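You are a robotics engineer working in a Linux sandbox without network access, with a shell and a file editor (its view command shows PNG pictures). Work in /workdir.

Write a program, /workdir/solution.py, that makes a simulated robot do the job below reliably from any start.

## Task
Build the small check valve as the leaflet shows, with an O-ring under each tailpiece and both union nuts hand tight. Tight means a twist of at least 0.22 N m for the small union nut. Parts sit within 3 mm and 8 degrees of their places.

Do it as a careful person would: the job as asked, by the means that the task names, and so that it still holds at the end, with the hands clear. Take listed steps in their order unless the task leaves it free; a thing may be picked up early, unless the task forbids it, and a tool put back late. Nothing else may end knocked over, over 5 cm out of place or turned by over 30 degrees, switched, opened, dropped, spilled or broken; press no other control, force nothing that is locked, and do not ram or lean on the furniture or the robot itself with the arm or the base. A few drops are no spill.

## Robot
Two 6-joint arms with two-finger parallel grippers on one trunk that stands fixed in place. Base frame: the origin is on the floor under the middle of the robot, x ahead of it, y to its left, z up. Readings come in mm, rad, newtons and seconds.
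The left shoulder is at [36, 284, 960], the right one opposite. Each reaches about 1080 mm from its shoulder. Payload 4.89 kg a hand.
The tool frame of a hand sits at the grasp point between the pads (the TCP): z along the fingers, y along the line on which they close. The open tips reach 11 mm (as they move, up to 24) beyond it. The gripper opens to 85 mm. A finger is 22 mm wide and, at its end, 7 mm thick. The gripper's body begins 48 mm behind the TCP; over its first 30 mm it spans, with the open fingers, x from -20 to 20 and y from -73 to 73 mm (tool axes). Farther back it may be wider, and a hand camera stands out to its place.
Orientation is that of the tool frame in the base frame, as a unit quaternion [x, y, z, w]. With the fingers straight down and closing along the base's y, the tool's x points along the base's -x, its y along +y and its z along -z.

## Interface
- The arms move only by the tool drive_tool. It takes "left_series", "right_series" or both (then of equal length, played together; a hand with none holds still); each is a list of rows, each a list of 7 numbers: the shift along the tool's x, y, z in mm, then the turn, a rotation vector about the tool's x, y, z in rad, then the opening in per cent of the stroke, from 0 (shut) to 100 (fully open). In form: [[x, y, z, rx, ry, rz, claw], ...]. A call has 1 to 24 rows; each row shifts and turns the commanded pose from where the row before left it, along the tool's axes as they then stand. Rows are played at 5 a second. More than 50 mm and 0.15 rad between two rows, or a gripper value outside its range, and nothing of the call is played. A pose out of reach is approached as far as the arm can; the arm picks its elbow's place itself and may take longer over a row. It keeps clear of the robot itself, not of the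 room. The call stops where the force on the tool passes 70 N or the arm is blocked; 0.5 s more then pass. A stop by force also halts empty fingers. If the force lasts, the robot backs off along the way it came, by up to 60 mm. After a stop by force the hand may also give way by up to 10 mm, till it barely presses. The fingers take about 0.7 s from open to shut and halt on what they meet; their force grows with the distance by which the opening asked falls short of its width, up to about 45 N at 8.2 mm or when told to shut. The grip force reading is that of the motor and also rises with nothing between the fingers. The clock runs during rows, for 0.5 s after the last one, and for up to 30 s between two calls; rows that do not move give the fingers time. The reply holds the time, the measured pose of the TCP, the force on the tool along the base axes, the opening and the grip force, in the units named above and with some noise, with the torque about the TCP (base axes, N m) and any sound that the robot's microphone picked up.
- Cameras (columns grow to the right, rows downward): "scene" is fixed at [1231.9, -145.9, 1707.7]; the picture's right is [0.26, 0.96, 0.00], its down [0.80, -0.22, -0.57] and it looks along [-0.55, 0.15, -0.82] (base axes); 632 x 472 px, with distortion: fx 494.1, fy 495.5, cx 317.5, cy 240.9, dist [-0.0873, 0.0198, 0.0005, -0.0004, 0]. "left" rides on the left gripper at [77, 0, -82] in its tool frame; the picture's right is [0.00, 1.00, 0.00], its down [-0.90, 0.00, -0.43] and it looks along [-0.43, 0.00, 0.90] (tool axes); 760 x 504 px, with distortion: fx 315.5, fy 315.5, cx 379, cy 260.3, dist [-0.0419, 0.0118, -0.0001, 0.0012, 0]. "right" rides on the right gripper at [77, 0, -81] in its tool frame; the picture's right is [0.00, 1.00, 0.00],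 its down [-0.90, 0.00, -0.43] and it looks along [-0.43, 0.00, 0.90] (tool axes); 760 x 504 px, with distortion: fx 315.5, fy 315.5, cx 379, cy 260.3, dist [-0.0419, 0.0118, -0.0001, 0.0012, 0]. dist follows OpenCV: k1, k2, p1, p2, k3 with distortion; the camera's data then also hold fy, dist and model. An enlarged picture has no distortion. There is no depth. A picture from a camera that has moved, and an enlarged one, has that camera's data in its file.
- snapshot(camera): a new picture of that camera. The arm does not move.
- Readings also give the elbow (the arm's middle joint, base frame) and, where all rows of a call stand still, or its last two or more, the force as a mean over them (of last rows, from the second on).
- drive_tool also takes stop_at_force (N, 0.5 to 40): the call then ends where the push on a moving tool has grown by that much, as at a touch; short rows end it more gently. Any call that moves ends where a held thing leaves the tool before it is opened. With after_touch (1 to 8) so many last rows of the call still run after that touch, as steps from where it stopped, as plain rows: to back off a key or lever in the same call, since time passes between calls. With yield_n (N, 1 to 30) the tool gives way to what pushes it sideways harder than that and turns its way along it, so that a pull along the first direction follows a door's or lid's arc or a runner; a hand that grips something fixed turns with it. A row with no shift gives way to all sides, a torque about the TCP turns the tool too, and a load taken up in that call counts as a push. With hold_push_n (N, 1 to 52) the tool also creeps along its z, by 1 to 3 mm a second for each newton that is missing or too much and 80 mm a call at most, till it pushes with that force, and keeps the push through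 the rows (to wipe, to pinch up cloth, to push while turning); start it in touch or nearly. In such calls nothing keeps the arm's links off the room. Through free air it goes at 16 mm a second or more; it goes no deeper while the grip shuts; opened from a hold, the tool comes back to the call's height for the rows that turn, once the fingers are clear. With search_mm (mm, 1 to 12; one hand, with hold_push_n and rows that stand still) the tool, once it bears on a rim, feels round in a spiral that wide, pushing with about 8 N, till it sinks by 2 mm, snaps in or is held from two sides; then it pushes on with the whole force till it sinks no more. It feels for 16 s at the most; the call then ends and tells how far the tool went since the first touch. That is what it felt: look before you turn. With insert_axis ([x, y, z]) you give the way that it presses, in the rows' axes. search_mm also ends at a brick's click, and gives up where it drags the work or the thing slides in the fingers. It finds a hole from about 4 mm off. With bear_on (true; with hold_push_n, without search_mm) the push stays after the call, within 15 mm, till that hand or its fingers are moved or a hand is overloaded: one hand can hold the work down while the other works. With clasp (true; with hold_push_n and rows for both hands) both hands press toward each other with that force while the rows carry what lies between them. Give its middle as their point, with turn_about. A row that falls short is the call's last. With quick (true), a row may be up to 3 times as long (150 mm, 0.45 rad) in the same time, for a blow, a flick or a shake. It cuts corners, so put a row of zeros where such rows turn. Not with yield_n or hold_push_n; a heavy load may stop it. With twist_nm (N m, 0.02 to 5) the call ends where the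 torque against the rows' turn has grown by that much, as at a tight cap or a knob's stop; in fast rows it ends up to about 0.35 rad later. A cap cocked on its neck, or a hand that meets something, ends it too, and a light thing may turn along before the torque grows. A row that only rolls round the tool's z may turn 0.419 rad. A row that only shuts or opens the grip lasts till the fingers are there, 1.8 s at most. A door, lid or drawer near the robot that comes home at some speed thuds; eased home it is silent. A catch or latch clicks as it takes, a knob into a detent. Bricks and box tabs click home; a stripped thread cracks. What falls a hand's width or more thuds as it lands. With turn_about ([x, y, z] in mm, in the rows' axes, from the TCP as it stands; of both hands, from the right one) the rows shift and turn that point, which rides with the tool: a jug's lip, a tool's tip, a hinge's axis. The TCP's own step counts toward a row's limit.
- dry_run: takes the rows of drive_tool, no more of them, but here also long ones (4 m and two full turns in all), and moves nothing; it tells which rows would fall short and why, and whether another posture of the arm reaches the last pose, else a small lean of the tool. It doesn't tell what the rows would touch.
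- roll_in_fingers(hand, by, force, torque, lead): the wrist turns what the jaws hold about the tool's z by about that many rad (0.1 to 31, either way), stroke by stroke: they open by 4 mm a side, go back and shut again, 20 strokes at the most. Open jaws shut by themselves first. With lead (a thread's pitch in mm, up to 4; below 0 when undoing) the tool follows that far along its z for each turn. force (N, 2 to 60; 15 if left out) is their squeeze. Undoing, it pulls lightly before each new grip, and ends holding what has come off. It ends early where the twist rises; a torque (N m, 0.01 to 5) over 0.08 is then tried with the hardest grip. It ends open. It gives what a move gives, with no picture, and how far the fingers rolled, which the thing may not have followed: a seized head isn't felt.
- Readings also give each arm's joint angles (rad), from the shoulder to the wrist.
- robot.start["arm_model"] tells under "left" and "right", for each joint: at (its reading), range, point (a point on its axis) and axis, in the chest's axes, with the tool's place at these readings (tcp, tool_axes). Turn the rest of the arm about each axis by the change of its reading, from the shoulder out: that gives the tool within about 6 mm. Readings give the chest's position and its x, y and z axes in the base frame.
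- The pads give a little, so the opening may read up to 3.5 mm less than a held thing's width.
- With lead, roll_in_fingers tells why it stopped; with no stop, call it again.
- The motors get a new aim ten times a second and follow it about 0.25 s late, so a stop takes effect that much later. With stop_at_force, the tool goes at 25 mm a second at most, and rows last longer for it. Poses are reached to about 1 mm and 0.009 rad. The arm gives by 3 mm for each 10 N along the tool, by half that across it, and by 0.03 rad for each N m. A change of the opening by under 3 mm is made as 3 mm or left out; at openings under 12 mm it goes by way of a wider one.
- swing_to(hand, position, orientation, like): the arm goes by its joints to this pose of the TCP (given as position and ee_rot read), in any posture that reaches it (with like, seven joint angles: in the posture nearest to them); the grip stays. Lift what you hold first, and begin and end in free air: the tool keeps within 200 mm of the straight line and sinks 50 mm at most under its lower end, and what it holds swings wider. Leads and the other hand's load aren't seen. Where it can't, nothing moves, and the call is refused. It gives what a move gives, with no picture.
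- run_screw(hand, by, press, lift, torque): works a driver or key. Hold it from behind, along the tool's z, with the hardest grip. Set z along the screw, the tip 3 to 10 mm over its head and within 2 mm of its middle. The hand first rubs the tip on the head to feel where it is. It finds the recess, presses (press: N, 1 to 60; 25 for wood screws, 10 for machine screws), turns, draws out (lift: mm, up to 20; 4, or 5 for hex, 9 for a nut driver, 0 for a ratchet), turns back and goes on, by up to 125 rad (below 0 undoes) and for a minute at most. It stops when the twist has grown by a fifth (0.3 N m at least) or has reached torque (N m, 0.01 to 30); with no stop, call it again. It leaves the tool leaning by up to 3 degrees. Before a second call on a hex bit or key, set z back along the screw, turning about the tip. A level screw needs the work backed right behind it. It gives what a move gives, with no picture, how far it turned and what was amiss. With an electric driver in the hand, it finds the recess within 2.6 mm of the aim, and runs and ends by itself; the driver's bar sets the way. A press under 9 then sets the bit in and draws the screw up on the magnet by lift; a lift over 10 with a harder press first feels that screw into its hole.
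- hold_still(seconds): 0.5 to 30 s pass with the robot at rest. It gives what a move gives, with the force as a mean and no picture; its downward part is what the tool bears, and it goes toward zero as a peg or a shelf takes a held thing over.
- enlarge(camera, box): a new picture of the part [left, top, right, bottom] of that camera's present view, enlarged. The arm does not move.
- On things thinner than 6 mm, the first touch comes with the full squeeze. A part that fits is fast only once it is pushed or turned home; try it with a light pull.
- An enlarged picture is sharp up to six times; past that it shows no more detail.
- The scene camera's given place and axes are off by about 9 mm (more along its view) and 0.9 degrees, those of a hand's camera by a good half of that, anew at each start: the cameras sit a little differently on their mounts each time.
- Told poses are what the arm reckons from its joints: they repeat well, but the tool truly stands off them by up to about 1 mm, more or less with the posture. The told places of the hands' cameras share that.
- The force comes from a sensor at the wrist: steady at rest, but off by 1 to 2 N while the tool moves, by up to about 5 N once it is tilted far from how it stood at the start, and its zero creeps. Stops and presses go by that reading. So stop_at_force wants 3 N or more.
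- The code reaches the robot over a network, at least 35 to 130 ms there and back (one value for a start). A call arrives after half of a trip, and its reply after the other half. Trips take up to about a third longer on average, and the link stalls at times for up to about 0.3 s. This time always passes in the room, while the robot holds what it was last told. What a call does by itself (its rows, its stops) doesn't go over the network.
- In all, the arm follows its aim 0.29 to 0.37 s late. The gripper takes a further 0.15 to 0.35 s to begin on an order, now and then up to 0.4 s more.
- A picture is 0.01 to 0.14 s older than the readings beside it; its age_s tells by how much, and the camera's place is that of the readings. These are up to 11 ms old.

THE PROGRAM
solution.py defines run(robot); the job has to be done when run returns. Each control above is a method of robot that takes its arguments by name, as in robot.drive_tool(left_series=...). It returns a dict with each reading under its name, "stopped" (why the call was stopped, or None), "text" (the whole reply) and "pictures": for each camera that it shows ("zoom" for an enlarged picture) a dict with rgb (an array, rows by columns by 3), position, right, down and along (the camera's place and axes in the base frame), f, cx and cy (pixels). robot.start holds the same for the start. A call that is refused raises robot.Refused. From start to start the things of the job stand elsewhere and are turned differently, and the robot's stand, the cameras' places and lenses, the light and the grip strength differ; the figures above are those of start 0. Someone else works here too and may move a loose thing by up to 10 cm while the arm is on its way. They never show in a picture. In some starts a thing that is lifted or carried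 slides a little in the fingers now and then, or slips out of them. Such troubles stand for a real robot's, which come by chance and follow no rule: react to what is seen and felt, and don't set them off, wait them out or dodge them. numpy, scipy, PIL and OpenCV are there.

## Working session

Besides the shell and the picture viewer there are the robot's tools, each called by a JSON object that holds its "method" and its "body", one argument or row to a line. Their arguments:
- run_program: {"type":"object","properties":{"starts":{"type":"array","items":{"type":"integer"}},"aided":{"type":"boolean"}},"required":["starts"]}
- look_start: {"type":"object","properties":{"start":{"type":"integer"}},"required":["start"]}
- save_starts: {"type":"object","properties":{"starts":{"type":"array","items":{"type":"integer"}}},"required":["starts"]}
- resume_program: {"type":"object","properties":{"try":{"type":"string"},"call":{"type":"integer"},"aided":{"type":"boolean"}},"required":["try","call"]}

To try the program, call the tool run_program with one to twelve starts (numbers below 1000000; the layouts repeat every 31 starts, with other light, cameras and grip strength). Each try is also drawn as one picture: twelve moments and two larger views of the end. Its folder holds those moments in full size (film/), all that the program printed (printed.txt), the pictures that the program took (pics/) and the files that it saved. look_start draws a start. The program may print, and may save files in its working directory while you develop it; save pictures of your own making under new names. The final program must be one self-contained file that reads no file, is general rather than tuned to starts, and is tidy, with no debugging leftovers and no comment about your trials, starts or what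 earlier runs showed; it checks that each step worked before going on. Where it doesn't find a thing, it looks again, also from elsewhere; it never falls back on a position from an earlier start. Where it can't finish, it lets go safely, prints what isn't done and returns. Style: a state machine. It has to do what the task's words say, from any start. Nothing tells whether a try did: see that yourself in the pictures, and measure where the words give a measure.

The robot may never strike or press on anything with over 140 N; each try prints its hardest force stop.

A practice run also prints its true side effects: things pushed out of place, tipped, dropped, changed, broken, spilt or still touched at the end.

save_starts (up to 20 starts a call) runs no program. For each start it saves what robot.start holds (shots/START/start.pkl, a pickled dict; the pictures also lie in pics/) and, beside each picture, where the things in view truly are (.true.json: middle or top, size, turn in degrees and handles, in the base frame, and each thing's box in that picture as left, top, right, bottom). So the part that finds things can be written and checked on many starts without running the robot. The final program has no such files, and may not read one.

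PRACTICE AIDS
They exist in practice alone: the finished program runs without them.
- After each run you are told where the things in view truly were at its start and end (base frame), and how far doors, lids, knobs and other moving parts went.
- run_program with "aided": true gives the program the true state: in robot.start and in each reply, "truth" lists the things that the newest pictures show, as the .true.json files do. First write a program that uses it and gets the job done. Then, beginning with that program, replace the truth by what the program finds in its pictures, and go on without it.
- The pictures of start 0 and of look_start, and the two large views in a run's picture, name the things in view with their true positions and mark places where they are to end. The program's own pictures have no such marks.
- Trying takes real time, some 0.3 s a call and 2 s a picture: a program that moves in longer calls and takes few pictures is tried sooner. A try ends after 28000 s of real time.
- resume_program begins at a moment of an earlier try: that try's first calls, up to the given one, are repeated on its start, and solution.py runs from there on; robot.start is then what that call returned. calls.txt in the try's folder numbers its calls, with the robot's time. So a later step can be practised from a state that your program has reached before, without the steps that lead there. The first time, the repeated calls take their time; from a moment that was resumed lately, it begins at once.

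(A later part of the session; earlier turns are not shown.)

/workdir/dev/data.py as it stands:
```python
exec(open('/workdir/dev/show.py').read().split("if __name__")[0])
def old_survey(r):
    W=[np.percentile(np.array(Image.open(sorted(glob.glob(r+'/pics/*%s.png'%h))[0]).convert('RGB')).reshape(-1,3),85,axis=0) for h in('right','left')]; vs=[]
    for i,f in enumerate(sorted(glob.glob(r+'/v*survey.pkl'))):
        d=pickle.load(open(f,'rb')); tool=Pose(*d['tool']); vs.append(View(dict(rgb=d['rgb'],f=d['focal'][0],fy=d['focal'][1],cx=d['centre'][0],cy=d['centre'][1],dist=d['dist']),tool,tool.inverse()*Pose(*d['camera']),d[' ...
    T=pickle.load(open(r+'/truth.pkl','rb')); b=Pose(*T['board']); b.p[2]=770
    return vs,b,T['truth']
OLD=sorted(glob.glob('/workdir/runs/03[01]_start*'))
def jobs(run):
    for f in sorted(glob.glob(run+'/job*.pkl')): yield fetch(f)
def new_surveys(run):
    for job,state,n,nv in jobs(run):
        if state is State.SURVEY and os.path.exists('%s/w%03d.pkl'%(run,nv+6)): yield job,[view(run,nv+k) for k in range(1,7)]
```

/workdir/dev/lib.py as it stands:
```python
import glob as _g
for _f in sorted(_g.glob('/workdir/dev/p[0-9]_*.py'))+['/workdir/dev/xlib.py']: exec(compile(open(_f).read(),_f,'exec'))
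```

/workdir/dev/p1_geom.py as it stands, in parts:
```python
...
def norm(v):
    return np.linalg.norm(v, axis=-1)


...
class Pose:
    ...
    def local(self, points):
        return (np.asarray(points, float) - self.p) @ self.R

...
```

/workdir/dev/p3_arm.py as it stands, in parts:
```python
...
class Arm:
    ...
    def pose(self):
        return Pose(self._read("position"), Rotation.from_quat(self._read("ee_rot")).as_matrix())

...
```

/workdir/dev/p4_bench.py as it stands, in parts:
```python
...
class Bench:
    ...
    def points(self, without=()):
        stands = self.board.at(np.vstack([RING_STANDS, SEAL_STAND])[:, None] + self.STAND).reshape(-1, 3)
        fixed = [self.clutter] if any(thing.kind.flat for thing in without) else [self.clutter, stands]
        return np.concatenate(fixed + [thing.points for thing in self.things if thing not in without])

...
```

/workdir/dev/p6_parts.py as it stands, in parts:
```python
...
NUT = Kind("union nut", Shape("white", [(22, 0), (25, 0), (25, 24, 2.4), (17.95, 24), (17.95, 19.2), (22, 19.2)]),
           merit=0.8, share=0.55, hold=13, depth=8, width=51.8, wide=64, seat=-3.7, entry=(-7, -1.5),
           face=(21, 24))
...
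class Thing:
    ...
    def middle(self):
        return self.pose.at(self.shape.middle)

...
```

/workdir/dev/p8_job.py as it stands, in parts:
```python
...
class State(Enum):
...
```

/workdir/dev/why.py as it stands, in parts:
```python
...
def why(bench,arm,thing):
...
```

```bash
cd /workdir && cat dev/p3_arm.py dev/p4_bench.py
```

```text
# ---------------------------------------------------------------- one arm

class Setback(Exception):
    """A step did not work out; the job goes on with a fresh look."""


class Arm:
    """Motion, grip and camera of one hand. Both arms share one dict of readings."""
    REACH = 845             # from its base, with the tool pointing down

    def __init__(self, robot, side, readings, model):
        self.robot, self.side, self.readings = robot, side, readings
        self.chain = Chain(model, Pose(vec(*readings["chest position"]), np.array(readings["chest axes"]).T))
        self.outward = np.sign(self.chain.base[1])
        self.home = vec(0.45 * self.outward * self.chain.axes[0, 2], -0.05, 1.4, 1.6, np.pi / 2, 0)
        self.mount = CAMERA_MOUNT
        self.lens = readings["pictures"][side]
        self.white = np.percentile(self.lens["rgb"].reshape(-1, 3), 85, axis=0)
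        self.opening = min(self.width, STROKE)
        self.aim = self.pose
        self.held = None
        self.heard = ""

    def _read(self, name):
        return np.array(self.readings[f"{self.side}_{name}"], float)

    @property
    def pose(self):
        return Pose(self._read("position"), Rotation.from_quat(self._read("ee_rot")).as_matrix())

    @property
    def q(self):
        return self._read("joint angles")[Chain.JOINTS]

    @property
    def parked(self):
        return abs(self.q - self.home).max() < 0.1

    @property
    def yaw(self):
        return bearing(-self.pose.R[:, 0])

    @property
    def width(self):
        return float(self._read("width"))

    @property
    def spread(self):
        return max(self.opening, self.width)

    @property
    def moment(self):
        return self._read("moment")

    def play(self, steps, **options):
        """Plays (shift, turn) steps in the tool's axes. Gives why the robot stopped, or None."""
        rows = [[*map(float, step), float(np.clip(100 * self.opening / STROKE, 0, 100))] for step in steps]
        for begin in range(0, len(rows), 24):
            reply = self.robot.drive_tool(**{f"{self.side}_series": rows[begin:begin + 24]}, **options)
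            self.readings.update(reply)
            self.heard += reply.get("heard") or ""
            if reply["stopped"]:
                self.aim = self.pose
                return reply["stopped"]
        return None

    def follow(self, poses, speed=150.0, spin=0.6, **options):
        """Goes through the poses at the given mm/s and rad/s."""
        steps, last = [], self.aim
        for pose in poses:
            count = int(max(norm(pose.p - last.p) / speed, norm(rotvec(last.R.T @ pose.R)) / spin) * 5) + 1
            for a, b in itertools.pairwise(last.toward(pose, k / count) for k in range(count + 1)):
                steps.append(np.r_[a.local(b.p), rotvec(a.R.T @ b.R)])
            last = pose
        self.aim = last
        stopped = self.play(steps, **options)
        self.aim = self.aim.toward(self.pose, 1.0 if norm(self.aim.p - self.pose.p) > 1.5 else 0.25)
        return stopped

    def move(self, *poses, speed=150.0, exact=False):
        """A move through free air; an exact one is corrected till the reading agrees."""
        stopped = self.follow(poses, speed)
        if stopped and "left the tool" in stopped and not self.held:
            stopped = self.follow(poses[-1:], speed)
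        for _ in range(4):
            if stopped or norm(self.pose.p - poses[-1].p) < (0.7 if exact else 4):
                break
            stopped = self.follow(poses[-1:], speed)
        if stopped or norm(self.pose.p - poses[-1].p) > 8:
            raise Setback(f"the {self.side} arm was stopped: {stopped}")

    def feel(self, pose, speed, force):
        """Goes toward the pose till it touches something. Tells whether it did."""
        stopped = self.follow([pose], speed, stop_at_force=force)
        self.aim = self.pose
        return bool(stopped)

    def push(self, force, rows):
        self.play(np.zeros((rows, 6)), hold_push_n=force)

    def ease(self, force):
        """Ends a push of this force; the arm's aim then still lies deeper than its tool."""
        self.play([(0, 0, -0.2 * force, 0, 0, 0)] * 2)
        self.aim = self.pose

    def roll(self, angle, step=0.4, lead=0.0, pause=0, **options):
        """Turns the tool about its own axis, going on by lead for each full turn. Gives why it stopped, or None."""
        count, advance = int(abs(angle) / step) + 1, lead * angle / (2 * np.pi)
        self.aim = self.aim * Pose(UP * advance, rot(UP * angle))
        return self.play([(0, 0, advance / count, 0, 0, angle / count)] * count + [np.zeros(6)] * pause, **options)

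    def wrist_room(self, way, limit=2.8):
        """The roll, that way round (1 or -1), that takes the wrist to its limit."""
        tool, _, axes = self.chain.forward(self.q)
        return way * limit - np.sign(axes[5] @ tool.z) * self.q[5]

    def swing(self, route):
        """Goes through these sets of joint angles."""
        self.move(*(self.chain.forward(q)[0] for q in joint_steps(route, 0.1)[1:]), speed=240)

    def rest(self, rows=2):
        self.play(np.zeros((rows, 6)))

    def grip(self, opening):
        self.opening = float(np.clip(opening, 0, STROKE))
        self.rest(1)

    def look(self, point=None, radius=None):
        """A picture of all that the camera sees, or an enlarged one of the surroundings of a point."""
        if point is None:
            picture = self.robot.snapshot(camera=self.side)["pictures"][self.side]
        else:
            whole = View(self.lens, self.pose, self.mount, self.width, self.white)
            half = vec(whole.extent[0] / whole.extent[1], 1) * np.clip(1.1 * radius * whole.scale(point), 42, 245)
            low = np.clip(whole.project(point) - half, 0, whole.extent - 2 * half)
            picture = self.robot.enlarge(camera=self.side, box=[*map(float, low), *map(float, low + 2 * half)])
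            picture = picture["pictures"]["zoom"]
        axes = Rotation.from_matrix(np.column_stack([picture[k] for k in ("right", "down", "along")])).as_matrix()
        return View(picture, Pose(self.pose.p, axes @ CAMERA_AXES.T), self.mount, self.width, self.white)

    def aiming(self, point, azimuth, slant, distance, bias=0.0):
        """The tool's pose for a look at the point, slanting down toward azimuth; bias moves it up in the picture."""
        sight, axis = (heading(azimuth) * np.sin(angle) - UP * np.cos(angle) for angle in (slant, slant + bias))
        return Pose(point - distance * sight, axes_from(axis, heading(azimuth + np.pi / 2))) * self.mount.inverse()

    def placing(self, foot, yaw, pitch=0.0):
        """The tool's pose that brings the held part's foot there, upright or pitched about the fingers' line."""
        part = self.held.pose
        return Pose(foot, rot(UP * yaw) @ rot(Y * pitch)) * Pose(part.p, axes_from(part.z, np.cross(Y, part.z))).inverse()

    def facing(self, point):
        return bearing(point - self.chain.base)

    def distance(self, point):
        return norm((point - self.chain.base)[:2])

    def reaches(self, point):
        """Whether the arm can work straight down on this point."""
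        return self.distance(point) < self.REACH

    def spheres(self, q):
        """The tool's pose, and spheres (x, y, z, radius) round the arm from the elbow to the flange."""
        tool, points, _ = self.chain.forward(q)
        centres = np.r_[np.linspace(points[2], points[3], 7), [points[4], tool.at((0, 0, -242)), points[5]]]
        return tool, np.c_[centres, [66, 50, 50, 50, 50, 50, 62, 62, 62, 48]]


def joint_steps(route, step):
    legs = [np.linspace(a, b, int(abs(b - a).max() / step) + 2)[1:] for a, b in itertools.pairwise(route)]
    return np.concatenate([route[:1], *legs])


def tool_down(point, yaw):
    """The tool pointing down; at yaw 0 the camera is on the robot's side and the fingers close along y."""
    return Pose(np.asarray(point, float), axes_from(-UP, -heading(yaw)))


# ---------------------------------------------------------------- the bench, and ways through the air above it

BOARD_HALF, MAT_HALF = vec(280, 95), vec(60, 75)
BOARD_THICKNESS, MAT_THICKNESS, STAND_HEIGHT = 10.0, 1.4, 9.0
RING_STANDS, SEAL_STAND = vec((-235, -40, 0), (-235, 45, 0)), vec(95, -50, 0)
HAND_SPHERES = np.array([(0, -40, -10, 30), (0, 40, -10, 30), (0, -40, -65, 42), (0, 40, -65, 42),
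                         (78, 0, -97, 34), (0, 0, -110, 58)], float)
BOX_CORNERS = np.array(list(itertools.product((0, 1), repeat=3)))


def hand_corners(width):
    return hand_boxes(width)[:, BOX_CORNERS, (0, 1, 2)].reshape(-1, 3)


def box_gap(boxes, points):
    """Each point's distance from the nearest box; negative inside."""
    beyond = np.maximum(boxes[:, 0] - points[:, None], points[:, None] - boxes[:, 1])
    return (norm(np.maximum(beyond, 0)) + np.minimum(beyond.max(-1), 0)).min(1)


def hand_gap(tool, width, spheres):
    """How far the hand stays from these spheres, up to 40 mm."""
    local = tool.local(spheres[:, :3])
    near = (abs(local - (22, 0, -62)) - spheres[:, 3:] < (117, 118, 128)).all(1)
    return (box_gap(hand_boxes(width), local[near]) - spheres[near, 3]).min(initial=40)


def sphere_gap(these, those):
    return (cdist(these[:, :3], those[:, :3]) - these[:, 3:] - those[:, 3]).min(initial=40)


def dots(points):
    return np.c_[points, np.zeros(len(points))]


class Bench:
    """What is known of the work place: the board, the parts on and beside it, and the rest of the clutter."""
    LEAFLET_SIDE = np.array([[(-430, 310, -50), (900, 900, 100)], [(-430, 380, -50), (70, 900, 190)],
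                             [(-430, 445, -50), (70, 900, 280)], [(330, 310, -50), (900, 900, 280)]], float)
    STAND = np.array([22 * heading(turn) + STAND_HEIGHT * UP for turn in np.arange(16) * np.pi / 8])
    CROSS = np.array([(x, y, STAND_HEIGHT + 3 * (abs(y) > 20)) for x in range(-8, 9, 2) for y in range(-24, 25, 2)
                      if min(abs(x), abs(y)) <= 4])

    def __init__(self, board, arms):
        self.board, self.arms = board, arms
        self.things = []
        unknown = np.mgrid[-330:400:25, -150:300:25, 115:116].reshape(3, -1).T
        self.clutter = self.board.at(unknown[norm((unknown - RING_STANDS.mean(0))[:, :2]) > 110])

    def floor(self, points, margin=0.0):
        """Height of the mat, the board or the table under the points."""
        across = abs(self.board.local(points)[..., :2]) - margin
        on_mat, on_board = (across < MAT_HALF).all(-1), (across < BOARD_HALF).all(-1)
        return self.board.p[2] + MAT_THICKNESS * on_mat - BOARD_THICKNESS * ~on_board

    def headroom(self, points):
        return (points[:, 2] - self.floor(points, 2)).min()

    def hand_headroom(self, tool, width):
        return self.headroom(tool.at(hand_corners(width)))

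    def points(self, without=()):
        stands = self.board.at(np.vstack([RING_STANDS, SEAL_STAND])[:, None] + self.STAND).reshape(-1, 3)
        fixed = [self.clutter] if any(thing.kind.flat for thing in without) else [self.clutter, stands]
        return np.concatenate(fixed + [thing.points for thing in self.things if thing not in without])

    def crosses(self):
        """The tops of the cross-shaped stands on which the O-rings lie."""
        return self.board.at(RING_STANDS[:, None] + self.CROSS).reshape(-1, 3)

    def add(self, thing):
        """Takes note of a part's new place; what the survey saw there was that part."""
        self.things = [thing] + [each for each in self.things if each is not thing]
        self.clutter = self.clutter[cdist(self.clutter, np.vstack([thing.points, thing.middle])).min(1) > 13]

    def other(self, arm):
        return next(each for each in self.arms if each is not arm)

    def obstacles(self, arm, without=()):
        """All that this arm has to keep clear of, as spheres."""
        other = self.other(arm)
        tool, links = other.spheres(other.q)
        load = tool.at(other.held.points) if other.held else np.zeros((0, 3))
        hand = np.c_[tool.at(HAND_SPHERES[:, :3]), HAND_SPHERES[:, 3]]
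        return np.concatenate([dots(self.points(without)), links, hand, dots(load)])

    def arm_gap(self, arm, q, obstacles):
        """How far the arm's links stay from everything, and its hand from the leaflet's side of the table."""
        tool, links = arm.spheres(q)
        whole = np.r_[links, np.c_[tool.at(HAND_SPHERES[:, :3]), HAND_SPHERES[:, 3]]]
        return min(sphere_gap(links, obstacles), self.headroom(links[:, :3] - links[:, 3:] * UP),
                   (box_gap(self.LEAFLET_SIDE, self.board.local(whole[:, :3])) - whole[:, 3]).min())

    def room(self, arm, q, obstacles):
        """How far the arm, its hand and its load stay from everything at these joint angles, up to 40 mm."""
        tool = arm.chain.forward(q)[0]
        gaps = [hand_gap(tool, arm.spread, obstacles), self.hand_headroom(tool, arm.spread), self.arm_gap(arm, q, obstacles)]
        if arm.held:
            load = tool.at(arm.held.points[::3])
            near = norm(obstacles[:, :3] - load.mean(0)) - obstacles[:, 3] < 130
            gaps += [self.headroom(load), sphere_gap(dots(load), obstacles[near])]
        return min(gaps)

    def access(self, arm, tool, width, back, obstacles):
        """How much room the hand has at this pose and on its way there from that far back; none if out of reach."""
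        q = arm.chain.reach(tool)
        ends = tool.shifted(-back * tool.z), tool.shifted(40 * UP)
        if q is None or abs(q[5]) > 2.8 or any(arm.chain.solve(end, q) is None for end in ends):
            return 0.0
        on_the_way = (hand_gap(tool.shifted(-share * back * tool.z), width, obstacles) for share in (0, 0.5, 1))
        return min(self.arm_gap(arm, q, obstacles) - 5, *on_the_way)

    def clearing_lift(self, arm, q):
        """The turn of the shoulder that lifts hand and load above the tallest part, wherever that may stand."""
        tool = arm.chain.forward(q)[0]
        lowest = tool.at(np.vstack([fingertip(arm.spread) * UP] + ([arm.held.points] if arm.held else [])))[:, 2].min()
        tallest = max((thing.points[:, 2].max() for thing in self.things), default=0)
        return max(0, tallest + 10 - lowest) / norm((tool.p - arm.chain.base)[:2])

    def travel(self, arm, pose, q=None):
        """Swings the arm to the pose, lifting it from the shoulder as far as the way needs."""
        start, goal = arm.q, arm.chain.reach(pose) if q is None else q
        if goal is None:
            raise Setback(f"the {arm.side} arm cannot reach {pose.p.round()}")
        obstacles = self.obstacles(arm)
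        wanted = min(20, self.room(arm, start, obstacles) - 2, self.room(arm, goal, obstacles) - 2)
        far = norm((pose.p - arm.pose.p)[:2]) > 90
        best, least_lifts = (-np.inf, None), far * vec(*(self.clearing_lift(arm, end) for end in (start, goal)))
        for lifts in least_lifts + sorted(itertools.product((0, 0.05, 0.1, 0.2, 0.35), repeat=2), key=sum):
            route = [start] + [end - (0, lift, 0, 0, 0, 0) for end, lift in zip((start, goal), lifts) if lift] + [goal]
            least = wanted
            for step in joint_steps(route, 0.04):
                least = min(least, self.room(arm, step, obstacles))
                if least <= best[0]:
                    break
            best = max(best, (least, route), key=first)
            if best[0] >= wanted:
                break
        if best[0] < min(wanted, 3):
            raise Setback(f"the {arm.side} arm has no free way to {pose.p.round()}")
        arm.swing(best[1])

    def viewpoint(self, arm, point, azimuths, slant, distance, bias=0.0, target=None):
        """Moves the camera to a free place that sees the point, as near as may be to the first wish.

        Gives the azimuth taken.
        """
        obstacles, hiding = self.obstacles(arm), self.points([target] if target else ()) - point
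        choices = itertools.product(enumerate(azimuths), (0, -12, 12, 25, 37), (1, 1.3))
        for (_, azimuth), more, farther in sorted(choices, key=lambda c: c[0][0] + abs(c[1]) / 2 + 20 * c[2]):
            pose = arm.aiming(point, azimuth, slant + more * DEG, distance * farther, bias)
            along = hiding @ unit((pose * arm.mount).p - point)
            if target and np.any((along > 25) & (norm(hiding) ** 2 - along ** 2 < 15 ** 2)):
                continue
            q = arm.chain.reach(pose)
            if q is not None and self.room(arm, q, obstacles) > 14:
                self.travel(arm, pose, q)
                arm.rest(1)
                return azimuth
        raise Setback(f"the {arm.side} camera has no place from which to see {point.round()}")

    def park(self, arm):
        """Takes the arm up and out to its own side."""
        if not arm.parked:
            self.travel(arm, arm.chain.forward(arm.home)[0], arm.home)

    def make_way_for(self, arm):
        self.park(self.other(arm))


def round_about(azimuth, step=20 * DEG, count=9):
    """Azimuths in the order of their distance from the given one."""
    return [azimuth + step * k for k in sorted(range(1 - count, count + 1), key=abs)]


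def find_board(views):
    """The plywood board's top face, known by its colour round the dark mat. Gives (merit, pose)."""
    grid = np.dstack(np.meshgrid(np.arange(200, 1300, 4.0), np.arange(-500, 500, 4.0)))
    around = np.dstack(np.meshgrid(np.arange(-80, 81), np.arange(-45, 46))) * 4.0
    found = []
    for height in range(730, 820, 10):
        points = np.dstack([grid, np.full(grid.shape[:2], height)])
        wood = np.zeros(grid.shape[:2], np.float32)
        for view in views:
            red, green, blue = np.moveaxis(view.colours(view.project(points)), -1, 0)
            warm = np.clip(((np.minimum(red, 1.3 * green) - blue) / (red + blue + 20) - 0.15) * 12, -1, 1)
            wood += warm * view.shows(points) / len(views)
        for yaw in np.arange(-20, 21, 2) * DEG:
            local = abs(around @ rot(UP * yaw)[:2, :2])
            board, mat, border = ((local < half).all(-1) for half in (BOARD_HALF, MAT_HALF, BOARD_HALF + 30))
            stencil = ((2.0 * (board & ~mat) - border) / border.sum()).astype(np.float32)
            _, merit, _, (column, row) = cv2.minMaxLoc(cv2.matchTemplate(wood, stencil, cv2.TM_CCORR))
            found.append((merit, Pose(points[row + 45, column + 80], rot(UP * yaw))))
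    return max(found, key=first)
```

```bash
cd /workdir && cat dev/p5_survey.py dev/why.py; cat dev/mk.sh; cat dev/xlib.py
```

```text
# ---------------------------------------------------------------- the survey: finding everything in wide pictures

def refine_board(board, views):
    """Draws the outline of the mat, and then the far edges of the board too, onto those of the pictures."""
    def rectangle(half, height):
        corners = np.c_[half * ((1, 1), (-1, 1), (-1, -1), (1, -1), (1, 1)), np.full(5, height)]
        sides = list(itertools.pairwise(corners))
        return (np.concatenate([np.linspace(a, b, 32)[1:-1] for a, b in sides]),
                np.repeat([unit(b - a) for a, b in sides], 30, 0))

    def moved(x):
        return Pose(board.p + x[:3], rot(UP * x[3] / 200) @ board.R)

    mat, plywood = (*rectangle(MAT_HALF, MAT_THICKNESS), darkness), (*rectangle(BOARD_HALF, 0), warmth)
    for reach, outlines in ((16, [mat]), (8, [mat]), (5, [mat, plywood]), (3, [mat, plywood]), (2, [mat, plywood])):
        slopes, misses = [], []
        for view, (points, ways, tint) in itertools.product(views, outlines):
            far = ((points - board.local(view.camera.p)) * np.cross(ways, UP)).sum(1) > 0
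            used = view.shows(board.at(points)) & (far | (tint is darkness))
            if used.any():
                pixels = view.project(board.at(points[used]))
                normals = unit(view.project(board.at((points + ways)[used])) - pixels)[:, ::-1] * (-1, 1)
                misses.append(view.nearest_edges(pixels, normals, reach, tint)[0])
                shifts = [view.project(moved(x).at(points[used])) - pixels for x in np.eye(4)]
                swell = np.tile([tint is darkness, tint is warmth], (len(pixels), 1))
                slopes.append(np.c_[(np.array(shifts) * normals).sum(2).T, swell])
        slopes, misses = np.concatenate(slopes), np.concatenate(misses)
        board = moved(least_squares(lambda x: slopes @ x - misses, np.zeros(6), loss="cauchy", f_scale=reach / 4).x)
    return board


class Sheet:
    """A picture laid flat on a level grid over the work place. Places are in the board's frame."""
    CELL, LEVEL, TILE = 1.5, 10.0, 40
    LOW, COUNT = vec(-450, -270), (640, 440)

    def __init__(self, view, board):
        points = board.at(self.places(np.dstack(np.meshgrid(*map(np.arange, self.COUNT))), self.LEVEL))
        self.eye = board.local(view.camera.p)
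        shown = cv2.erode(view.shows(points[2::4, 2::4]).astype(np.float32), np.ones((3, 3)))
        self.shown = cv2.resize(shown, self.COUNT)
        self.image = view.colours(view.project(points))
        self._maps = {}

    @classmethod
    def places(cls, cells, heights):
        return np.concatenate([cls.LOW + cls.CELL * cells, np.broadcast_to(heights, cells.shape[:-1])[..., None]], -1)

    def cells(self, points):
        """Where the points show on the sheet, as column + j * row."""
        flat = self.eye + (points - self.eye) * (self.LEVEL - self.eye[2]) / (points[..., 2:] - self.eye[2])
        return (flat[..., :2] - self.LOW) @ (1, 1j) / self.CELL

    def edges(self, tint):
        """Edge directions as complex numbers, as long as the edge is clear; doubled angles without a tint."""
        if tint not in self._maps:
            image = tint(self.image) if tint else self.image
            slopes = (cv2.Sobel(image, -1, 1, 0) + 1j * cv2.Sobel(image, -1, 0, 1)) / 8
            ways = -slopes if tint else (slopes ** 2).sum(2)
            ways *= self.shown / (abs(ways) + (6 if tint else 16))
            real, imaginary = (cv2.GaussianBlur(part.astype(np.float32), (0, 0), 0.6) for part in (ways.real, ways.imag))
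            self._maps[tint] = (real + 1j * imaginary).astype(np.complex64)
        return self._maps[tint]

    def raised(self, image, height, back=False):
        """An image on this sheet as it lies on the grid at another height, or the other way round."""
        origin, step = self.cells(self.places(vec((0, 0), (1, 1)), height))
        scale, origin = (step - origin).real, origin * image.shape[1] / self.COUNT[0]
        flags = cv2.INTER_LINEAR | (0 if back else cv2.WARP_INVERSE_MAP)
        return cv2.warpAffine(image, vec((scale, 0, origin.real), (0, scale, origin.imag)), image.shape[1::-1], flags=flags)

    def coloured(self, colour):
        if colour not in self._maps:
            self._maps[colour] = has_colour(self.image, colour) * self.shown
        return self._maps[colour]

    def agreement(self, shape, pose, steps):
        """Whether the part shows, and how well edges and colour agree with it, for a square of shifts by whole cells."""
        def gather(image, spots):
            columns, rows = (np.clip(np.round(each).astype(int) - steps // 2, 0, count - steps)
                             for each, count in zip((spots.real, spots.imag), self.COUNT))
            return sliding_window_view(image, (steps, steps))[rows, columns]

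        points, ways, outs = shape.sketch(pose.local(self.eye))
        cells, along, inside = self.cells(pose.at([points, points + 0.1 * ways, points - 1.5 * unit(outs)]))
        shown = gather(self.shown, cells[::5]).mean(0)
        if not shown.any():
            return np.zeros((3, steps, steps))
        normals = 1j * (along - cells) / abs(along - cells)
        normals = normals * np.sign((normals.conj() * (cells - inside)).real) if shape.tint else normals ** 2
        edges = np.einsum("i,ijk", normals.conj().astype(np.complex64), gather(self.edges(shape.tint), cells)).real
        colour = gather(self.coloured(shape.colour), inside[::3]).mean(0)
        if shape.clear:
            outside = cells + 3 * normals
            colour = np.maximum(colour - gather(self.coloured(shape.colour), outside[::3]).mean(0), 0)
        return shown, edges / len(points), colour


def relief(groups):
    """Points of the edges on which both hands' sheets agree, and agree better than elsewhere on their sight lines."""
    sheets, heights, volume = sum(groups, []), np.arange(-12, 135, 3.0), []
    layers = {sheet: np.dstack([sheet.edges(darkness).real, sheet.edges(darkness).imag, sheet.shown]) for sheet in sheets}
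    for height in heights:
        left, right = (sum(sheet.raised(layers[sheet], height) for sheet in group) for group in groups)
        pairs = left * right
        agreement = (pairs[..., 0] + pairs[..., 1]) / np.maximum(pairs[..., 2], 3)
        volume.append(cv2.GaussianBlur(agreement, (0, 0), 2)[::2, ::2] - height / 3000)
    votes = np.zeros_like(volume)
    for sheet in sheets:
        best = np.max([sheet.raised(layer, height, back=True) for layer, height in zip(volume, heights)], 0)
        votes += [layer > 0.93 * sheet.raised(best, height) for layer, height in zip(volume, heights)]
    levels, rows, columns = np.nonzero((votes >= len(sheets) - 1) & (np.array(volume) > 0.08))
    return Sheet.places(2 * np.c_[columns, rows], heights[levels])


def leaning(angle, count):
    return [np.cos(angle) * UP + np.sin(angle) * heading(2 * np.pi * k / count) for k in range(count)]


class Survey:
    """Wide pictures of the work place from both hands, and the search for parts in them."""

    def __init__(self, bench, groups):
        boards = [refine_board(bench.board, group) for group in groups]
        between = boards[0].toward(boards[1], 0.5)
        self.bench, bench.board = bench, between.shifted(UP * (bench.board.p[2] - between.p[2]))
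        sheets = [[Sheet(view, board) for view in group] for group, board in zip(groups, boards)]
        self.sheets, self.relief = sum(sheets, []), relief(sheets)
        self.relief = self.relief[(abs(self.relief[:, :2] - (30, 50)) < (420, 250)).all(1)]
        self.rise = bench.board.p[2] + self.relief[:, 2] - bench.floor(bench.board.at(self.relief), 4)

    def clutter(self):
        """Points of what stands up from the floor. Stray ones are left out, the more strictly on the board's side."""
        points = self.relief[self.rise > 8]
        neighbours = KDTree(points).query_ball_point(points, 20, return_length=True)
        return self.bench.board.at(points[neighbours >= np.where(points[:, 1] > BOARD_HALF[1] + 5, 10, 60)])

    def merit(self, shape, pose, steps):
        """Moves the pose (board's frame) by up to half that many cells to where it suits best. Gives (merit, pose)."""
        shown, edges, colour = np.sum([sheet.agreement(shape, pose, steps) for sheet in self.sheets], 0)
        merits = (edges / np.maximum(shown, 2.5) + 0.15) * np.sqrt(colour / np.maximum(shown, 2.5))
        row, column = np.unravel_index(merits.argmax(), merits.shape)
        return merits.max(), pose.shifted(Sheet.CELL * vec(column - steps // 2, row - steps // 2, 0))

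    def polish(self, shape, pose):
        pose = self.merit(shape, pose, 12)[1]
        turns = vec(-5, 0, 5) * DEG if abs(pose.z[2]) < 0.5 else [0]
        return max((self.merit(shape, pose.turned(rot(UP * turn), pose.at(shape.middle)), 6) for turn in turns), key=first)

    def bonus(self, thing, pose):
        """What the white parts fitted to a thing add to its merit at this pose."""
        caps = [part for part in thing.fitted if part.kind in CAPS]
        return sum(max(0, self.merit(part.shape, pose * part.pose, 6)[0] / part.kind.merit - 0.5) for part in caps) / 2

    def tiles(self, shape):
        """Middles of the squares in which this part may lie, by its colour or by edges above the floor."""
        if shape.colour in ("purple", "orange"):
            votes = sum(sheet.raised(sheet.coloured(shape.colour), 15) for sheet in self.sheets)
            spots = Sheet.places(np.argwhere(votes > 1.9)[:, ::-1], 0)
        else:
            spots = self.relief[self.rise > min(shape.height - 8, 5)]
        size = Sheet.TILE * Sheet.CELL
        squares, counts = np.unique(np.concatenate([(spots[:, :2] + shift) // size for shift in (-8, 8)]), axis=0,
                                    return_counts=True)
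        middles = np.c_[(squares + 0.5) * size, 0 * counts][counts > 3]
        return middles[(abs(middles[:, :2] - (30, 50)) < (430, 260)).all(1)]

    def candidates(self, thing, axes, count=6):
        """The best places, well apart, for the part resting with one of these axes: (merit, pose)."""
        shape, board, found, best = thing.shape, self.bench.board, [], []
        for middle in self.tiles(shape):
            inside, near = (self.bench.floor(board.at(middle), margin) >= board.p[2] for margin in (-45, 45))
            floors = {-BOARD_THICKNESS: not inside, 0.5: near, STAND_HEIGHT: near and shape.height < STAND_HEIGHT}
            for axis, floor in itertools.product(axes, filter(floors.get, floors)):
                on_edge = 0.1 < abs(axis[2]) < 0.99
                if not on_edge or (near and floor < 0):
                    pose = on_axis(middle - axis * shape.height / 2, axis)
                    pose = pose.shifted(UP * (floor - pose.at(thing.hull)[:, 2].min()))
                    found.append(self.merit(shape, pose, Sheet.TILE))
        found = [self.polish(shape, pose) for _, pose in sorted(found, key=first)[-40:]]
        found = [(merit + self.bonus(thing, pose), pose) for merit, pose in found]
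        for merit, pose in sorted(found, key=first, reverse=True):
            if all(norm((board * pose).at(shape.middle) - other.at(shape.middle)) > 18 for _, other in best):
                best.append((merit, board * pose))
        return best[:count]
exec(open('/workdir/dev/data.py').read())
import collections
def why(bench,arm,thing):
    kind, frame, own = thing.kind, upright_frame(bench, thing), dots(thing.points); ob=bench.obstacles(arm,[thing]); C=collections.defaultdict(collections.Counter)
    for lean,_,g in grasps(kind):
        tool=frame*g; L=round(lean/DEG); back=stand_off(tool,thing,kind.wide)
        if angle_between(tool.z,-UP)>75*DEG: continue
        q=arm.chain.reach(tool)
        if q is None: C[L]['reach']+=1; continue
        if hand_gap(tool,kind.wide,own)<1.5: C[L]['own']+=1; continue
        if bench.hand_headroom(tool,kind.width)<1.2: C[L]['floor']+=1; continue
        if abs(q[5])>2.8: C[L]['wrist']+=1; continue
        if any(arm.chain.solve(e,q) is None for e in (tool.shifted(-back*tool.z),tool.shifted(40*UP))): C[L]['ends']+=1; continue
        t,links=arm.spheres(q)
        if sphere_gap(links,ob)<7: C[L]['links']+=1; continue
        if bench.headroom(links[:,:3]-links[:,3:]*UP)<7: C[L]['linkfloor']+=1; continue
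        if bench.arm_gap(arm,q,ob)<7: C[L]['leaflet']+=1; continue
        if min(hand_gap(tool.shifted(-s*back*tool.z),kind.wide,ob) for s in(0,.5,1))<=2: C[L]['hand']+=1; continue
        C[L]['OK']+=1
    for L in C: print('  ',arm.side,L,dict(C[L]))
if __name__=='__main__':
    J=[j for j,st,n,nv in jobs('/workdir/runs/037_start71') if st is State.RECOVER][1]
    nut=next(t for t in J.bench.things if t.kind is NUT); print(nut.middle)
    for a in J.arms: why(J.bench,a,nut)
    J=[j for j,st,n,nv in jobs('/workdir/runs/037_start68') if st is State.RECOVER][0]
    print(J.valve.middle,J.valve.pose.z,[(t.kind.name,t.middle.round()) for t in J.bench.things if norm(t.middle-J.valve.middle)<130])
    c=J.bench.clutter; c=c[norm(c-J.valve.middle)<75]; print(len(c)); print(c[np.argsort(cdist(c,J.valve.points).min(1))][:8].round())
    for a in J.arms[:1]: why(J.bench,a,J.valve)
#!/bin/bash
# mk.sh [resume.pkl ...]: development build; mk.sh final: the final program
cd /workdir; cat dev/p[0-9]_*.py > solution.py
if [ "$1" != final ]; then cat dev/xlib.py >> solution.py; [ -n "$1" ] && echo "RESUME=['/workdir/'+p for p in '$*'.split()]" >> solution.py; fi
python3 -c "exec(open('solution.py').read())"; python3 -m pyflakes solution.py 2>/dev/null | head


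# ======== development hooks (not part of the final program)
import pickle, time, os, sys, io
from PIL import Image
np.set_printoptions(precision=2, suppress=True, linewidth=170)
NAMES={'clear valve body':'body','grey ball cage':'cage','orange check ball':'ball','thick seat seal':'seat seal','white seat carrier':'carrier','thin o-ring':'O-ring','small tailpiece':'tailpiece','small union nut':'union nut'}
KINDS={k:v for k,v in globals().items() if isinstance(v,Kind)}
SHAPES={id(v.shape):k for k,v in KINDS.items()}
_G=globals()
class _P(pickle.Pickler):
    def persistent_id(s,o):
        if isinstance(o,Kind): return ('g',next(k for k,v in KINDS.items() if v is o))
        if isinstance(o,Shape): return ('s',SHAPES[id(o)])
        if isinstance(o,State): return ('e',o.name)
        if isinstance(o,type) and _G.get(o.__name__) is o and o.__module__==Pose.__module__: return ('g',o.__name__)
        if isinstance(o,Count): return ('r',0)
        if isinstance(o,Missing): return ('m',(s.persistent_id(o.kind)[1],o.place.tolist()))
class _U(pickle.Unpickler):
    robot=None
    def persistent_load(s,p):
        if p[0]=='m':
            m=Missing.__new__(Missing); m.kind,m.place=_G[p[1][0]],vec(*p[1][1]); return m
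        return {'g':lambda n:_G[n],'s':lambda n:_G[n].shape,'e':lambda n:State[n],'r':lambda n:s.robot}[p[0]](p[1])
def store(path,o):
    with open(path,'wb') as f: _P(f).dump(o)
def fetch(path,robot=None):
    u=_U(open(path,'rb')); u.robot=robot; return u.load()
def overlay(view,*pairs):
    im=(255*(view.rgb/255.)**.75).astype('uint8')
    for shape,pose in pairs:
        for u in view.outline(shape,pose,60)[1]: cv2.circle(im,tuple(int(x) for x in np.round(u*16)),20,(0,255,0),-1,cv2.LINE_AA,4)
    return im
def tile(ims,cols,w,path='/tmp/a.png'):
    h=int(w*ims[0].shape[0]/ims[0].shape[1]); out=np.zeros((h*((len(ims)+cols-1)//cols),w*cols,3),'uint8')
    for i,m in enumerate(ims): out[i//cols*h:(i//cols+1)*h,i%cols*w:(i%cols+1)*w]=cv2.resize(m,(w,h),interpolation=cv2.INTER_AREA)
    Image.fromarray(out).save(path)
def view(run,n):
    d=fetch('%s/w%03d.pkl'%(run,n)); d['picture']['rgb']=np.array(Image.open(io.BytesIO(d['picture']['rgb'])))
    v=View(**d); v.n=n; return v
def tilt(p): return np.degrees(p.z[:2]).round(1) if p.z[2]>.8 else p.z.round(2)
class Count:
    def __init__(s,r,n=0): s.r=r; s.n=n; s.start=r.start; s.Refused=r.Refused; s.t=0; s.truth=[]; s.views=0
    def __getattr__(s,k):
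        f=getattr(s.r,k)
        def g(**kw):
            s.n+=1; r=f(**kw); s.t=r.get('t',s.t); s.truth=r.get('truth',s.truth)
            if (r.get('stopped') and 'changed by as much' not in r['stopped']) or r.get('heard'): log('   !!',(r.get('stopped') or '')[:70],r.get('heard') or '')
            return r
        return g
ROBOT=[None]
def log(*a):
    with open('log.txt','a') as f: print(ROBOT[0].n,'%.0fs'%ROBOT[0].t,*a,file=f)
def true_of(shape,pose):
    name=KINDS[SHAPES[id(shape)]].name; c=pose.at(shape.middle)
    T=[(norm(vec(*t['centre'])-c),t) for t in ROBOT[0].truth if NAMES.get(t['name'])==name]
    if not T: return ''
    t=min(T,key=first)[1]; return 'true-est %s t%d'%((vec(*t['centre'])-c).round(1),t['tilt'])
def hook():
    V=View.__init__
    def init(s,picture,tool,mount,width,white):
        V(s,picture,tool,mount,width,white); s.args=dict(picture=picture,tool=tool,mount=mount,width=width,white=white)
    View.__init__=init
    L=Arm.look
    def look(s,*a):
        v=L(s,*a); ROBOT[0].views+=1; v.n=ROBOT[0].views; b=io.BytesIO(); Image.fromarray(v.rgb).save(b,'PNG',compress_level=1)
        store('w%03d.pkl'%v.n,dict(v.args,picture=dict({k:x for k,x in v.args['picture'].items() if k in('f','fy','cx','cy','dist')},rgb=b.getvalue()))); return v
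    Arm.look=look
    def record(name,views,args,out):
        with open('rec.pkl','ab') as f: _P(f).dump(dict(name=name,by=sys._getframe(2).f_code.co_name if '<' not in sys._getframe(2).f_code.co_name else sys._getframe(3).f_code.co_name,views=[v.n for v in views],args=args,out=out,truth=[t for t in ROBOT[0].truth if t['name'] in NAMES]))
    M,Lo,F,PG=measure,locate,find_circles,plan_grasp
    def measure_(shape,views,guess,radius):
        o=M(shape,views,guess,radius); record('measure',views,(shape,guess,radius),o)
        log('  measure',SHAPES[id(shape)],[v.n for v in views],'%.2f'%o[0],o[1].p.round(1),'d',(o[1].at(shape.middle)-guess.at(shape.middle)).round(1),tilt(o[1]),true_of(shape,o[1])); return o
    def locate_(shape,v,pose,radius,*a,**k):
        o=Lo(shape,v,pose,radius,*a,**k); by=sys._getframe(1).f_code.co_name
        if by in('pick','sight'):
            record('locate',[v],(shape,pose,radius),o); h=v.tool.inverse()*o[1]
            log('  '+by,SHAPES[id(shape)],v.n,'%.2f'%o[0],'d(tool)',((o[1].at(shape.middle)-pose.at(shape.middle))@v.tool.R).round(1),np.degrees(h.z[:2]).round(1),'w',v.width,true_of(shape,o[1]))
        return o
    def circles_(views,circles,frame,span):
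        o=F(views,circles,frame,span); record('circles',views,(circles,frame,span),o)
        log('  circles',circles[0][0],[v.n for v in views],'%.2f'%o[0],o[1].p.round(1),'d',(o[1].p-frame.p).round(1)[:2]); return o
    def plan_(bench,arm,thing):
        t=time.time(); o=PG(bench,arm,thing)
        if sys._getframe(1).f_code.co_name=='pick' and o[2]: log('  grasp',arm.side,'cost %.0f lean %.0f tilt %.0f'%(o[0],o[1]/DEG,angle_between(o[2].z,-UP)/DEG),'%.1fs'%(time.time()-t))
        return o
    _G.update(measure=measure_,locate=locate_,find_circles=circles_,plan_grasp=plan_)
    Fe=Arm.feel
    def feel(s,pose,*a):
        o=Fe(s,pose,*a); log('  feel',sys._getframe(1).f_code.co_name,o,'short',(s.pose.p-pose.p).round(1),'at',s.pose.p.round(1),'w',s.width); return o
    Arm.feel=feel
    R=Arm.roll
    def roll(s,*a,**k):
        o=R(s,*a,**k)
        if sys._getframe(1).f_code.co_name=='turn_nut':
            j=sys._getframe(1).f_locals['self']; log('  twist',s.moment,j.holder.moment,'q6 %.2f'%s.q[5],s._read('force'),s.width,[(t['name'][-4:],t['yaw']) for t in ROBOT[0].truth if t['name'] in('clear valve body','small union nut') and t['centre'][2]>900])
        return o
    Arm.roll=roll
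    I=Job.identify
    def identify(s,survey):
        o=I(s,survey)
        log('  survey',' | '.join('%s %s t%d'%(t.kind.name[-5:],t.middle.round().astype(int),t.tilt/DEG) for t in o)); return o
    Job.identify=identify
RESUME=None
def run(robot):
    hook(); ROBOT[0]=r=Count(robot); import builtins
    _G['print']=lambda *a,**k:(builtins.print(*a,**k),'file' in k or log('PRINT',*a))
    if RESUME and robot.start['t']>1:
        job,state,r.n,r.views=min((fetch(p,r) for p in RESUME),key=lambda j:abs(j[0].worker.readings['t']-robot.start['t'])); job.worker.readings.update(robot.start)
    else: job,state=Job(r),State.CALIBRATE
    while state is not State.DONE:
        store('job%04d.pkl'%r.n,(job,state,r.n,r.views)); log('==',state.name,job.todo[0].name if job.todo else '')
        try: state=job.step(state)
        except Exception:
            import traceback; log(traceback.format_exc()); print(traceback.format_exc()[-600:]); return
        if state is State.RECOVER: log('SETBACK')
    log('end',len(job.todo))
```

```bash
cd /workdir && cat > /tmp/w2.py <<'E'
exec(open('/workdir/dev/why.py').read().split("if __name__")[0])
J=[j for j,st,n,nv in jobs('/workdir/runs/037_start71') if st is State.RECOVER][1]
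nut=next(t for t in J.bench.things if t.kind is NUT); print(nut.middle, nut.pose.z, J.bench.board.p, J.bench.board.local(nut.middle))
c=J.bench.points([nut]); c=c[norm(c-nut.middle)<120]; print(len(c)); d=cdist(c,nut.points).min(1); i=np.argsort(d); print(np.c_[c[i]-nut.middle,d[i]][::max(1,len(c)//40)].round())
for a in J.arms: why(J.bench,a,nut)
print([(t.kind.name,t.middle.round()) for t in J.bench.things])
E
python3 /tmp/w2.py; grep -n "PRINT\|!!" runs/037_start71/log.txt | tail -20; ls runs/037_start71/ | head -30; ls runs/037_start71/film
```

```text
[1014.3   112.08  772.32] [-0.01 -0.    1.  ] [650.71  40.16 770.3 ] [363.54  72.18   2.02]
224
[[ -1. -39.  -2.  14.]
 [-55.  45.  -2.  46.]
 [-58.  45.   1.  48.]
 [-52.  54.   7.  49.]
 [-55.  51.  -2.  50.]
 [-61.  45.  -2.  50.]
 [-52.  57.   7.  52.]
 [-58.  51.  13.  52.]
 [-58.  54.  10.  54.]
 [-70.  39.  -2.  55.]
 [-51.  63.   7.  56.]
 [-58.  60.  13.  58.]
 [-51.  66.   4.  59.]
 [-57.  63.  16.  61.]
 [-54.  66.  16.  61.]
 [-54.  69.  10.  63.]
 [-51.  72.   4.  63.]
 [-60.  66.  -2.  64.]
 [-54.  72.  13.  65.]
 [-60.  69.  -2.  67.]
 [-54.  75.  13.  68.]
 [-51.  78.   4.  68.]
 [-54.  78.   4.  70.]
 [-51.  81.   4.  71.]
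 [-57.  78.  -2.  72.]
 [-63.  75.   1.  73.]
 [-51.  84.   4.  73.]
 [-54.  84.   4.  75.]
 [-63.  78.   4.  76.]
 [-60.  81.  -2.  76.]
 [-63.  81.   1.  78.]
 [-54.  90.   7.  80.]
 [-60.  87.  -2.  81.]
 [-54.  93.   7.  83.]
 [-51.  96.   7.  84.]
 [-54.  96.   7.  85.]
 [-51.  99.   7.  87.]
 [-54.  99.   7.  88.]
 [-51. 102.   7.  89.]
 [-48. 105.  -2.  91.]
 [-54. 102.  13.  91.]
 [-51. 105.   4.  92.]
 [ 45.  90.  64.  93.]
 [-54. 105.  10.  93.]
 [-60. 102.  -2.  94.]]
   left 0 {'reach': 48}
   left 8 {'reach': 96}
   left 15 {'reach': 96}
   left 25 {'reach': 78, 'floor': 9, 'hand': 8, 'wrist': 1}
   left 35 {'reach': 70, 'floor': 13, 'links': 6, 'wrist': 2, 'hand': 5}
   left 45 {'reach': 165, 'floor': 38, 'links': 26, 'wrist': 6, 'hand': 5}
   left 52 {'reach': 165, 'floor': 60, 'wrist': 5, 'links': 8, 'hand': 2}
   left 60 {'reach': 170, 'floor': 58, 'links': 8, 'wrist': 4}
   left 75 {'reach': 120}
   right 0 {'reach': 48}
   right 8 {'reach': 96}
   right 15 {'reach': 96}
   right 25 {'reach': 96}
   right 35 {'reach': 96}
   right 45 {'reach': 240}
   right 52 {'reach': 240}
   right 60 {'reach': 240}
   right 75 {'reach': 120}
[('union nut', array([1014.,  112.,  772.])), ('body', array([639.,  41., 852.]))]
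65:226 381s    !!  snap
81:270 443s    !! stopped in row 15 (right hand): the force on the tool changed by as mu snap
119:413 685s    !! stopped in row 21 (left hand): the torque grew by the amount asked; th 
128:420 694s PRINT nut tight at 0.38 N m
149:484 810s    !! stopped in row 15 (left hand): the force on the tool changed by as muc snap
171:533 884s PRINT fetch: no union nut is at [940.  92. 780.]
181:575 968s PRINT fetch: the left hand cannot get at the union nut
191:614 1042s PRINT fetch: the left hand cannot get at the union nut
201:654 1125s PRINT fetch: the left hand cannot get at the union nut
211:696 1208s PRINT fetch: the left hand cannot get at the union nut
213:696 1208s PRINT not done: union nut
calls.txt
film
film.png
job0000.pkl
job0041.pkl
job0063.pkl
job0073.pkl
job0093.pkl
job0108.pkl
job0114.pkl
job0131.pkl
job0147.pkl
job0153.pkl
job0168.pkl
job0180.pkl
job0186.pkl
job0202.pkl
job0214.pkl
job0220.pkl
job0231.pkl
job0246.pkl
job0260.pkl
job0266.pkl
job0275.pkl
job0292.pkl
job0304.pkl
job0310.pkl
job0325.pkl
job0338.pkl
job0344.pkl
00_0s.png
01_41s.png
02_74s.png
03_140s.png
04_199s.png
05_284s.png
06_392s.png
07_547s.png
08_758s.png
09_893s.png
10_1050s.png
11_1216s.png
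```

```bash
cd /workdir && sed -n 165,182p runs/037_start71/log.txt | cut -c1-200; cat dev/show.py; python3 dev/show.py 2 700 037_71 126 127 124 125
```

```text
522 866s == FETCH union nut
530 880s   measure NUT [115, 116] 0.93 [936.   92.  768.6] d [ 0.1 -0.4 -0.6] [17.7 -0.1] true-est [ 0.3  0.1 -0. ] t18
530 880s   measure NUT [115, 116] 0.46 [938.1  92.3 767.9] d [-0.3 -0.3 -0.8] [ 5.9 -1.5] true-est [0.7 0.  0.2] t18
530 880s   measure NUT [115, 116] 0.48 [943.1  91.7 789.7] d [-0.6  0.1 -1.6] [-0.33  0.03 -0.95] true-est [ 0.8 -0.1  1.6] t18
530 880s   grasp left cost 53 lean 35 tilt 17 0.4s
533 884s   pick NUT 117 0.13 d(tool) [-1.1 -3.7 -0.5] [-32.9   0.3] w 64.0 true-est [73.4 23.7 -8.8] t0
533 884s PRINT fetch: no union nut is at [940.  92. 780.]
533 884s SETBACK
533 884s == RECOVER union nut
536 892s == SURVEY union nut
560 932s   survey n nut [1015  112  772] t0 | body [639  40 850] t0
560 932s == STAND union nut
567 950s   measure TAILPIECE [124, 125] 0.73 [639.1  41.3 903.1] d [ 0.6  1.  -0.7] [0.3 0.8] true-est [-0.2  0.5  0.4] t0
567 950s == FETCH union nut
575 968s   measure NUT [126, 127] 0.92 [1014.4  112.1  760.3] d [-1.   0.2  0.2] [-0.7 -0. ] true-est [-0.3 -0.1 -0.3] t0
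575 968s   measure NUT [126, 127] 0.47 [1014.5  111.6  781.9] d [ 0.1 -0.2 -2.5] [-0.01  0.02 -1.  ] true-est [-0.4  0.1  2.1] t0
575 968s PRINT fetch: the left hand cannot get at the union nut
575 968s SETBACK
# show.py RUN cols width n n n ...: views with the fitted outlines
exec(open('/workdir/dev/lib.py').read())
import glob
def records(run):
    f=open(run+'/rec.pkl','rb'); out=[]
    while f.peek(1): out.append(_U(f).load())
    return out
if __name__=='__main__':
    ims=[]; cols,w=int(sys.argv[1]),int(sys.argv[2])
    for a in sys.argv[3:]:
        if '_' in a: run=glob.glob('/workdir/runs/'+a.replace('_','_start'))[0]; R=records(run); continue
        plain=a.endswith('p'); n=int(a.strip('p')); v=view(run,n)
        pairs=[(r['args'][0],r['out'][1]) for r in R if n in r['views'] and r['name']!='circles']
        im=overlay(v,*([] if plain else pairs[:1] if len(pairs)>2 else pairs)); cv2.putText(im,a,(8,30),0,1,(255,0,0),2); ims.append(im)
    tile(ims,cols,w)
```

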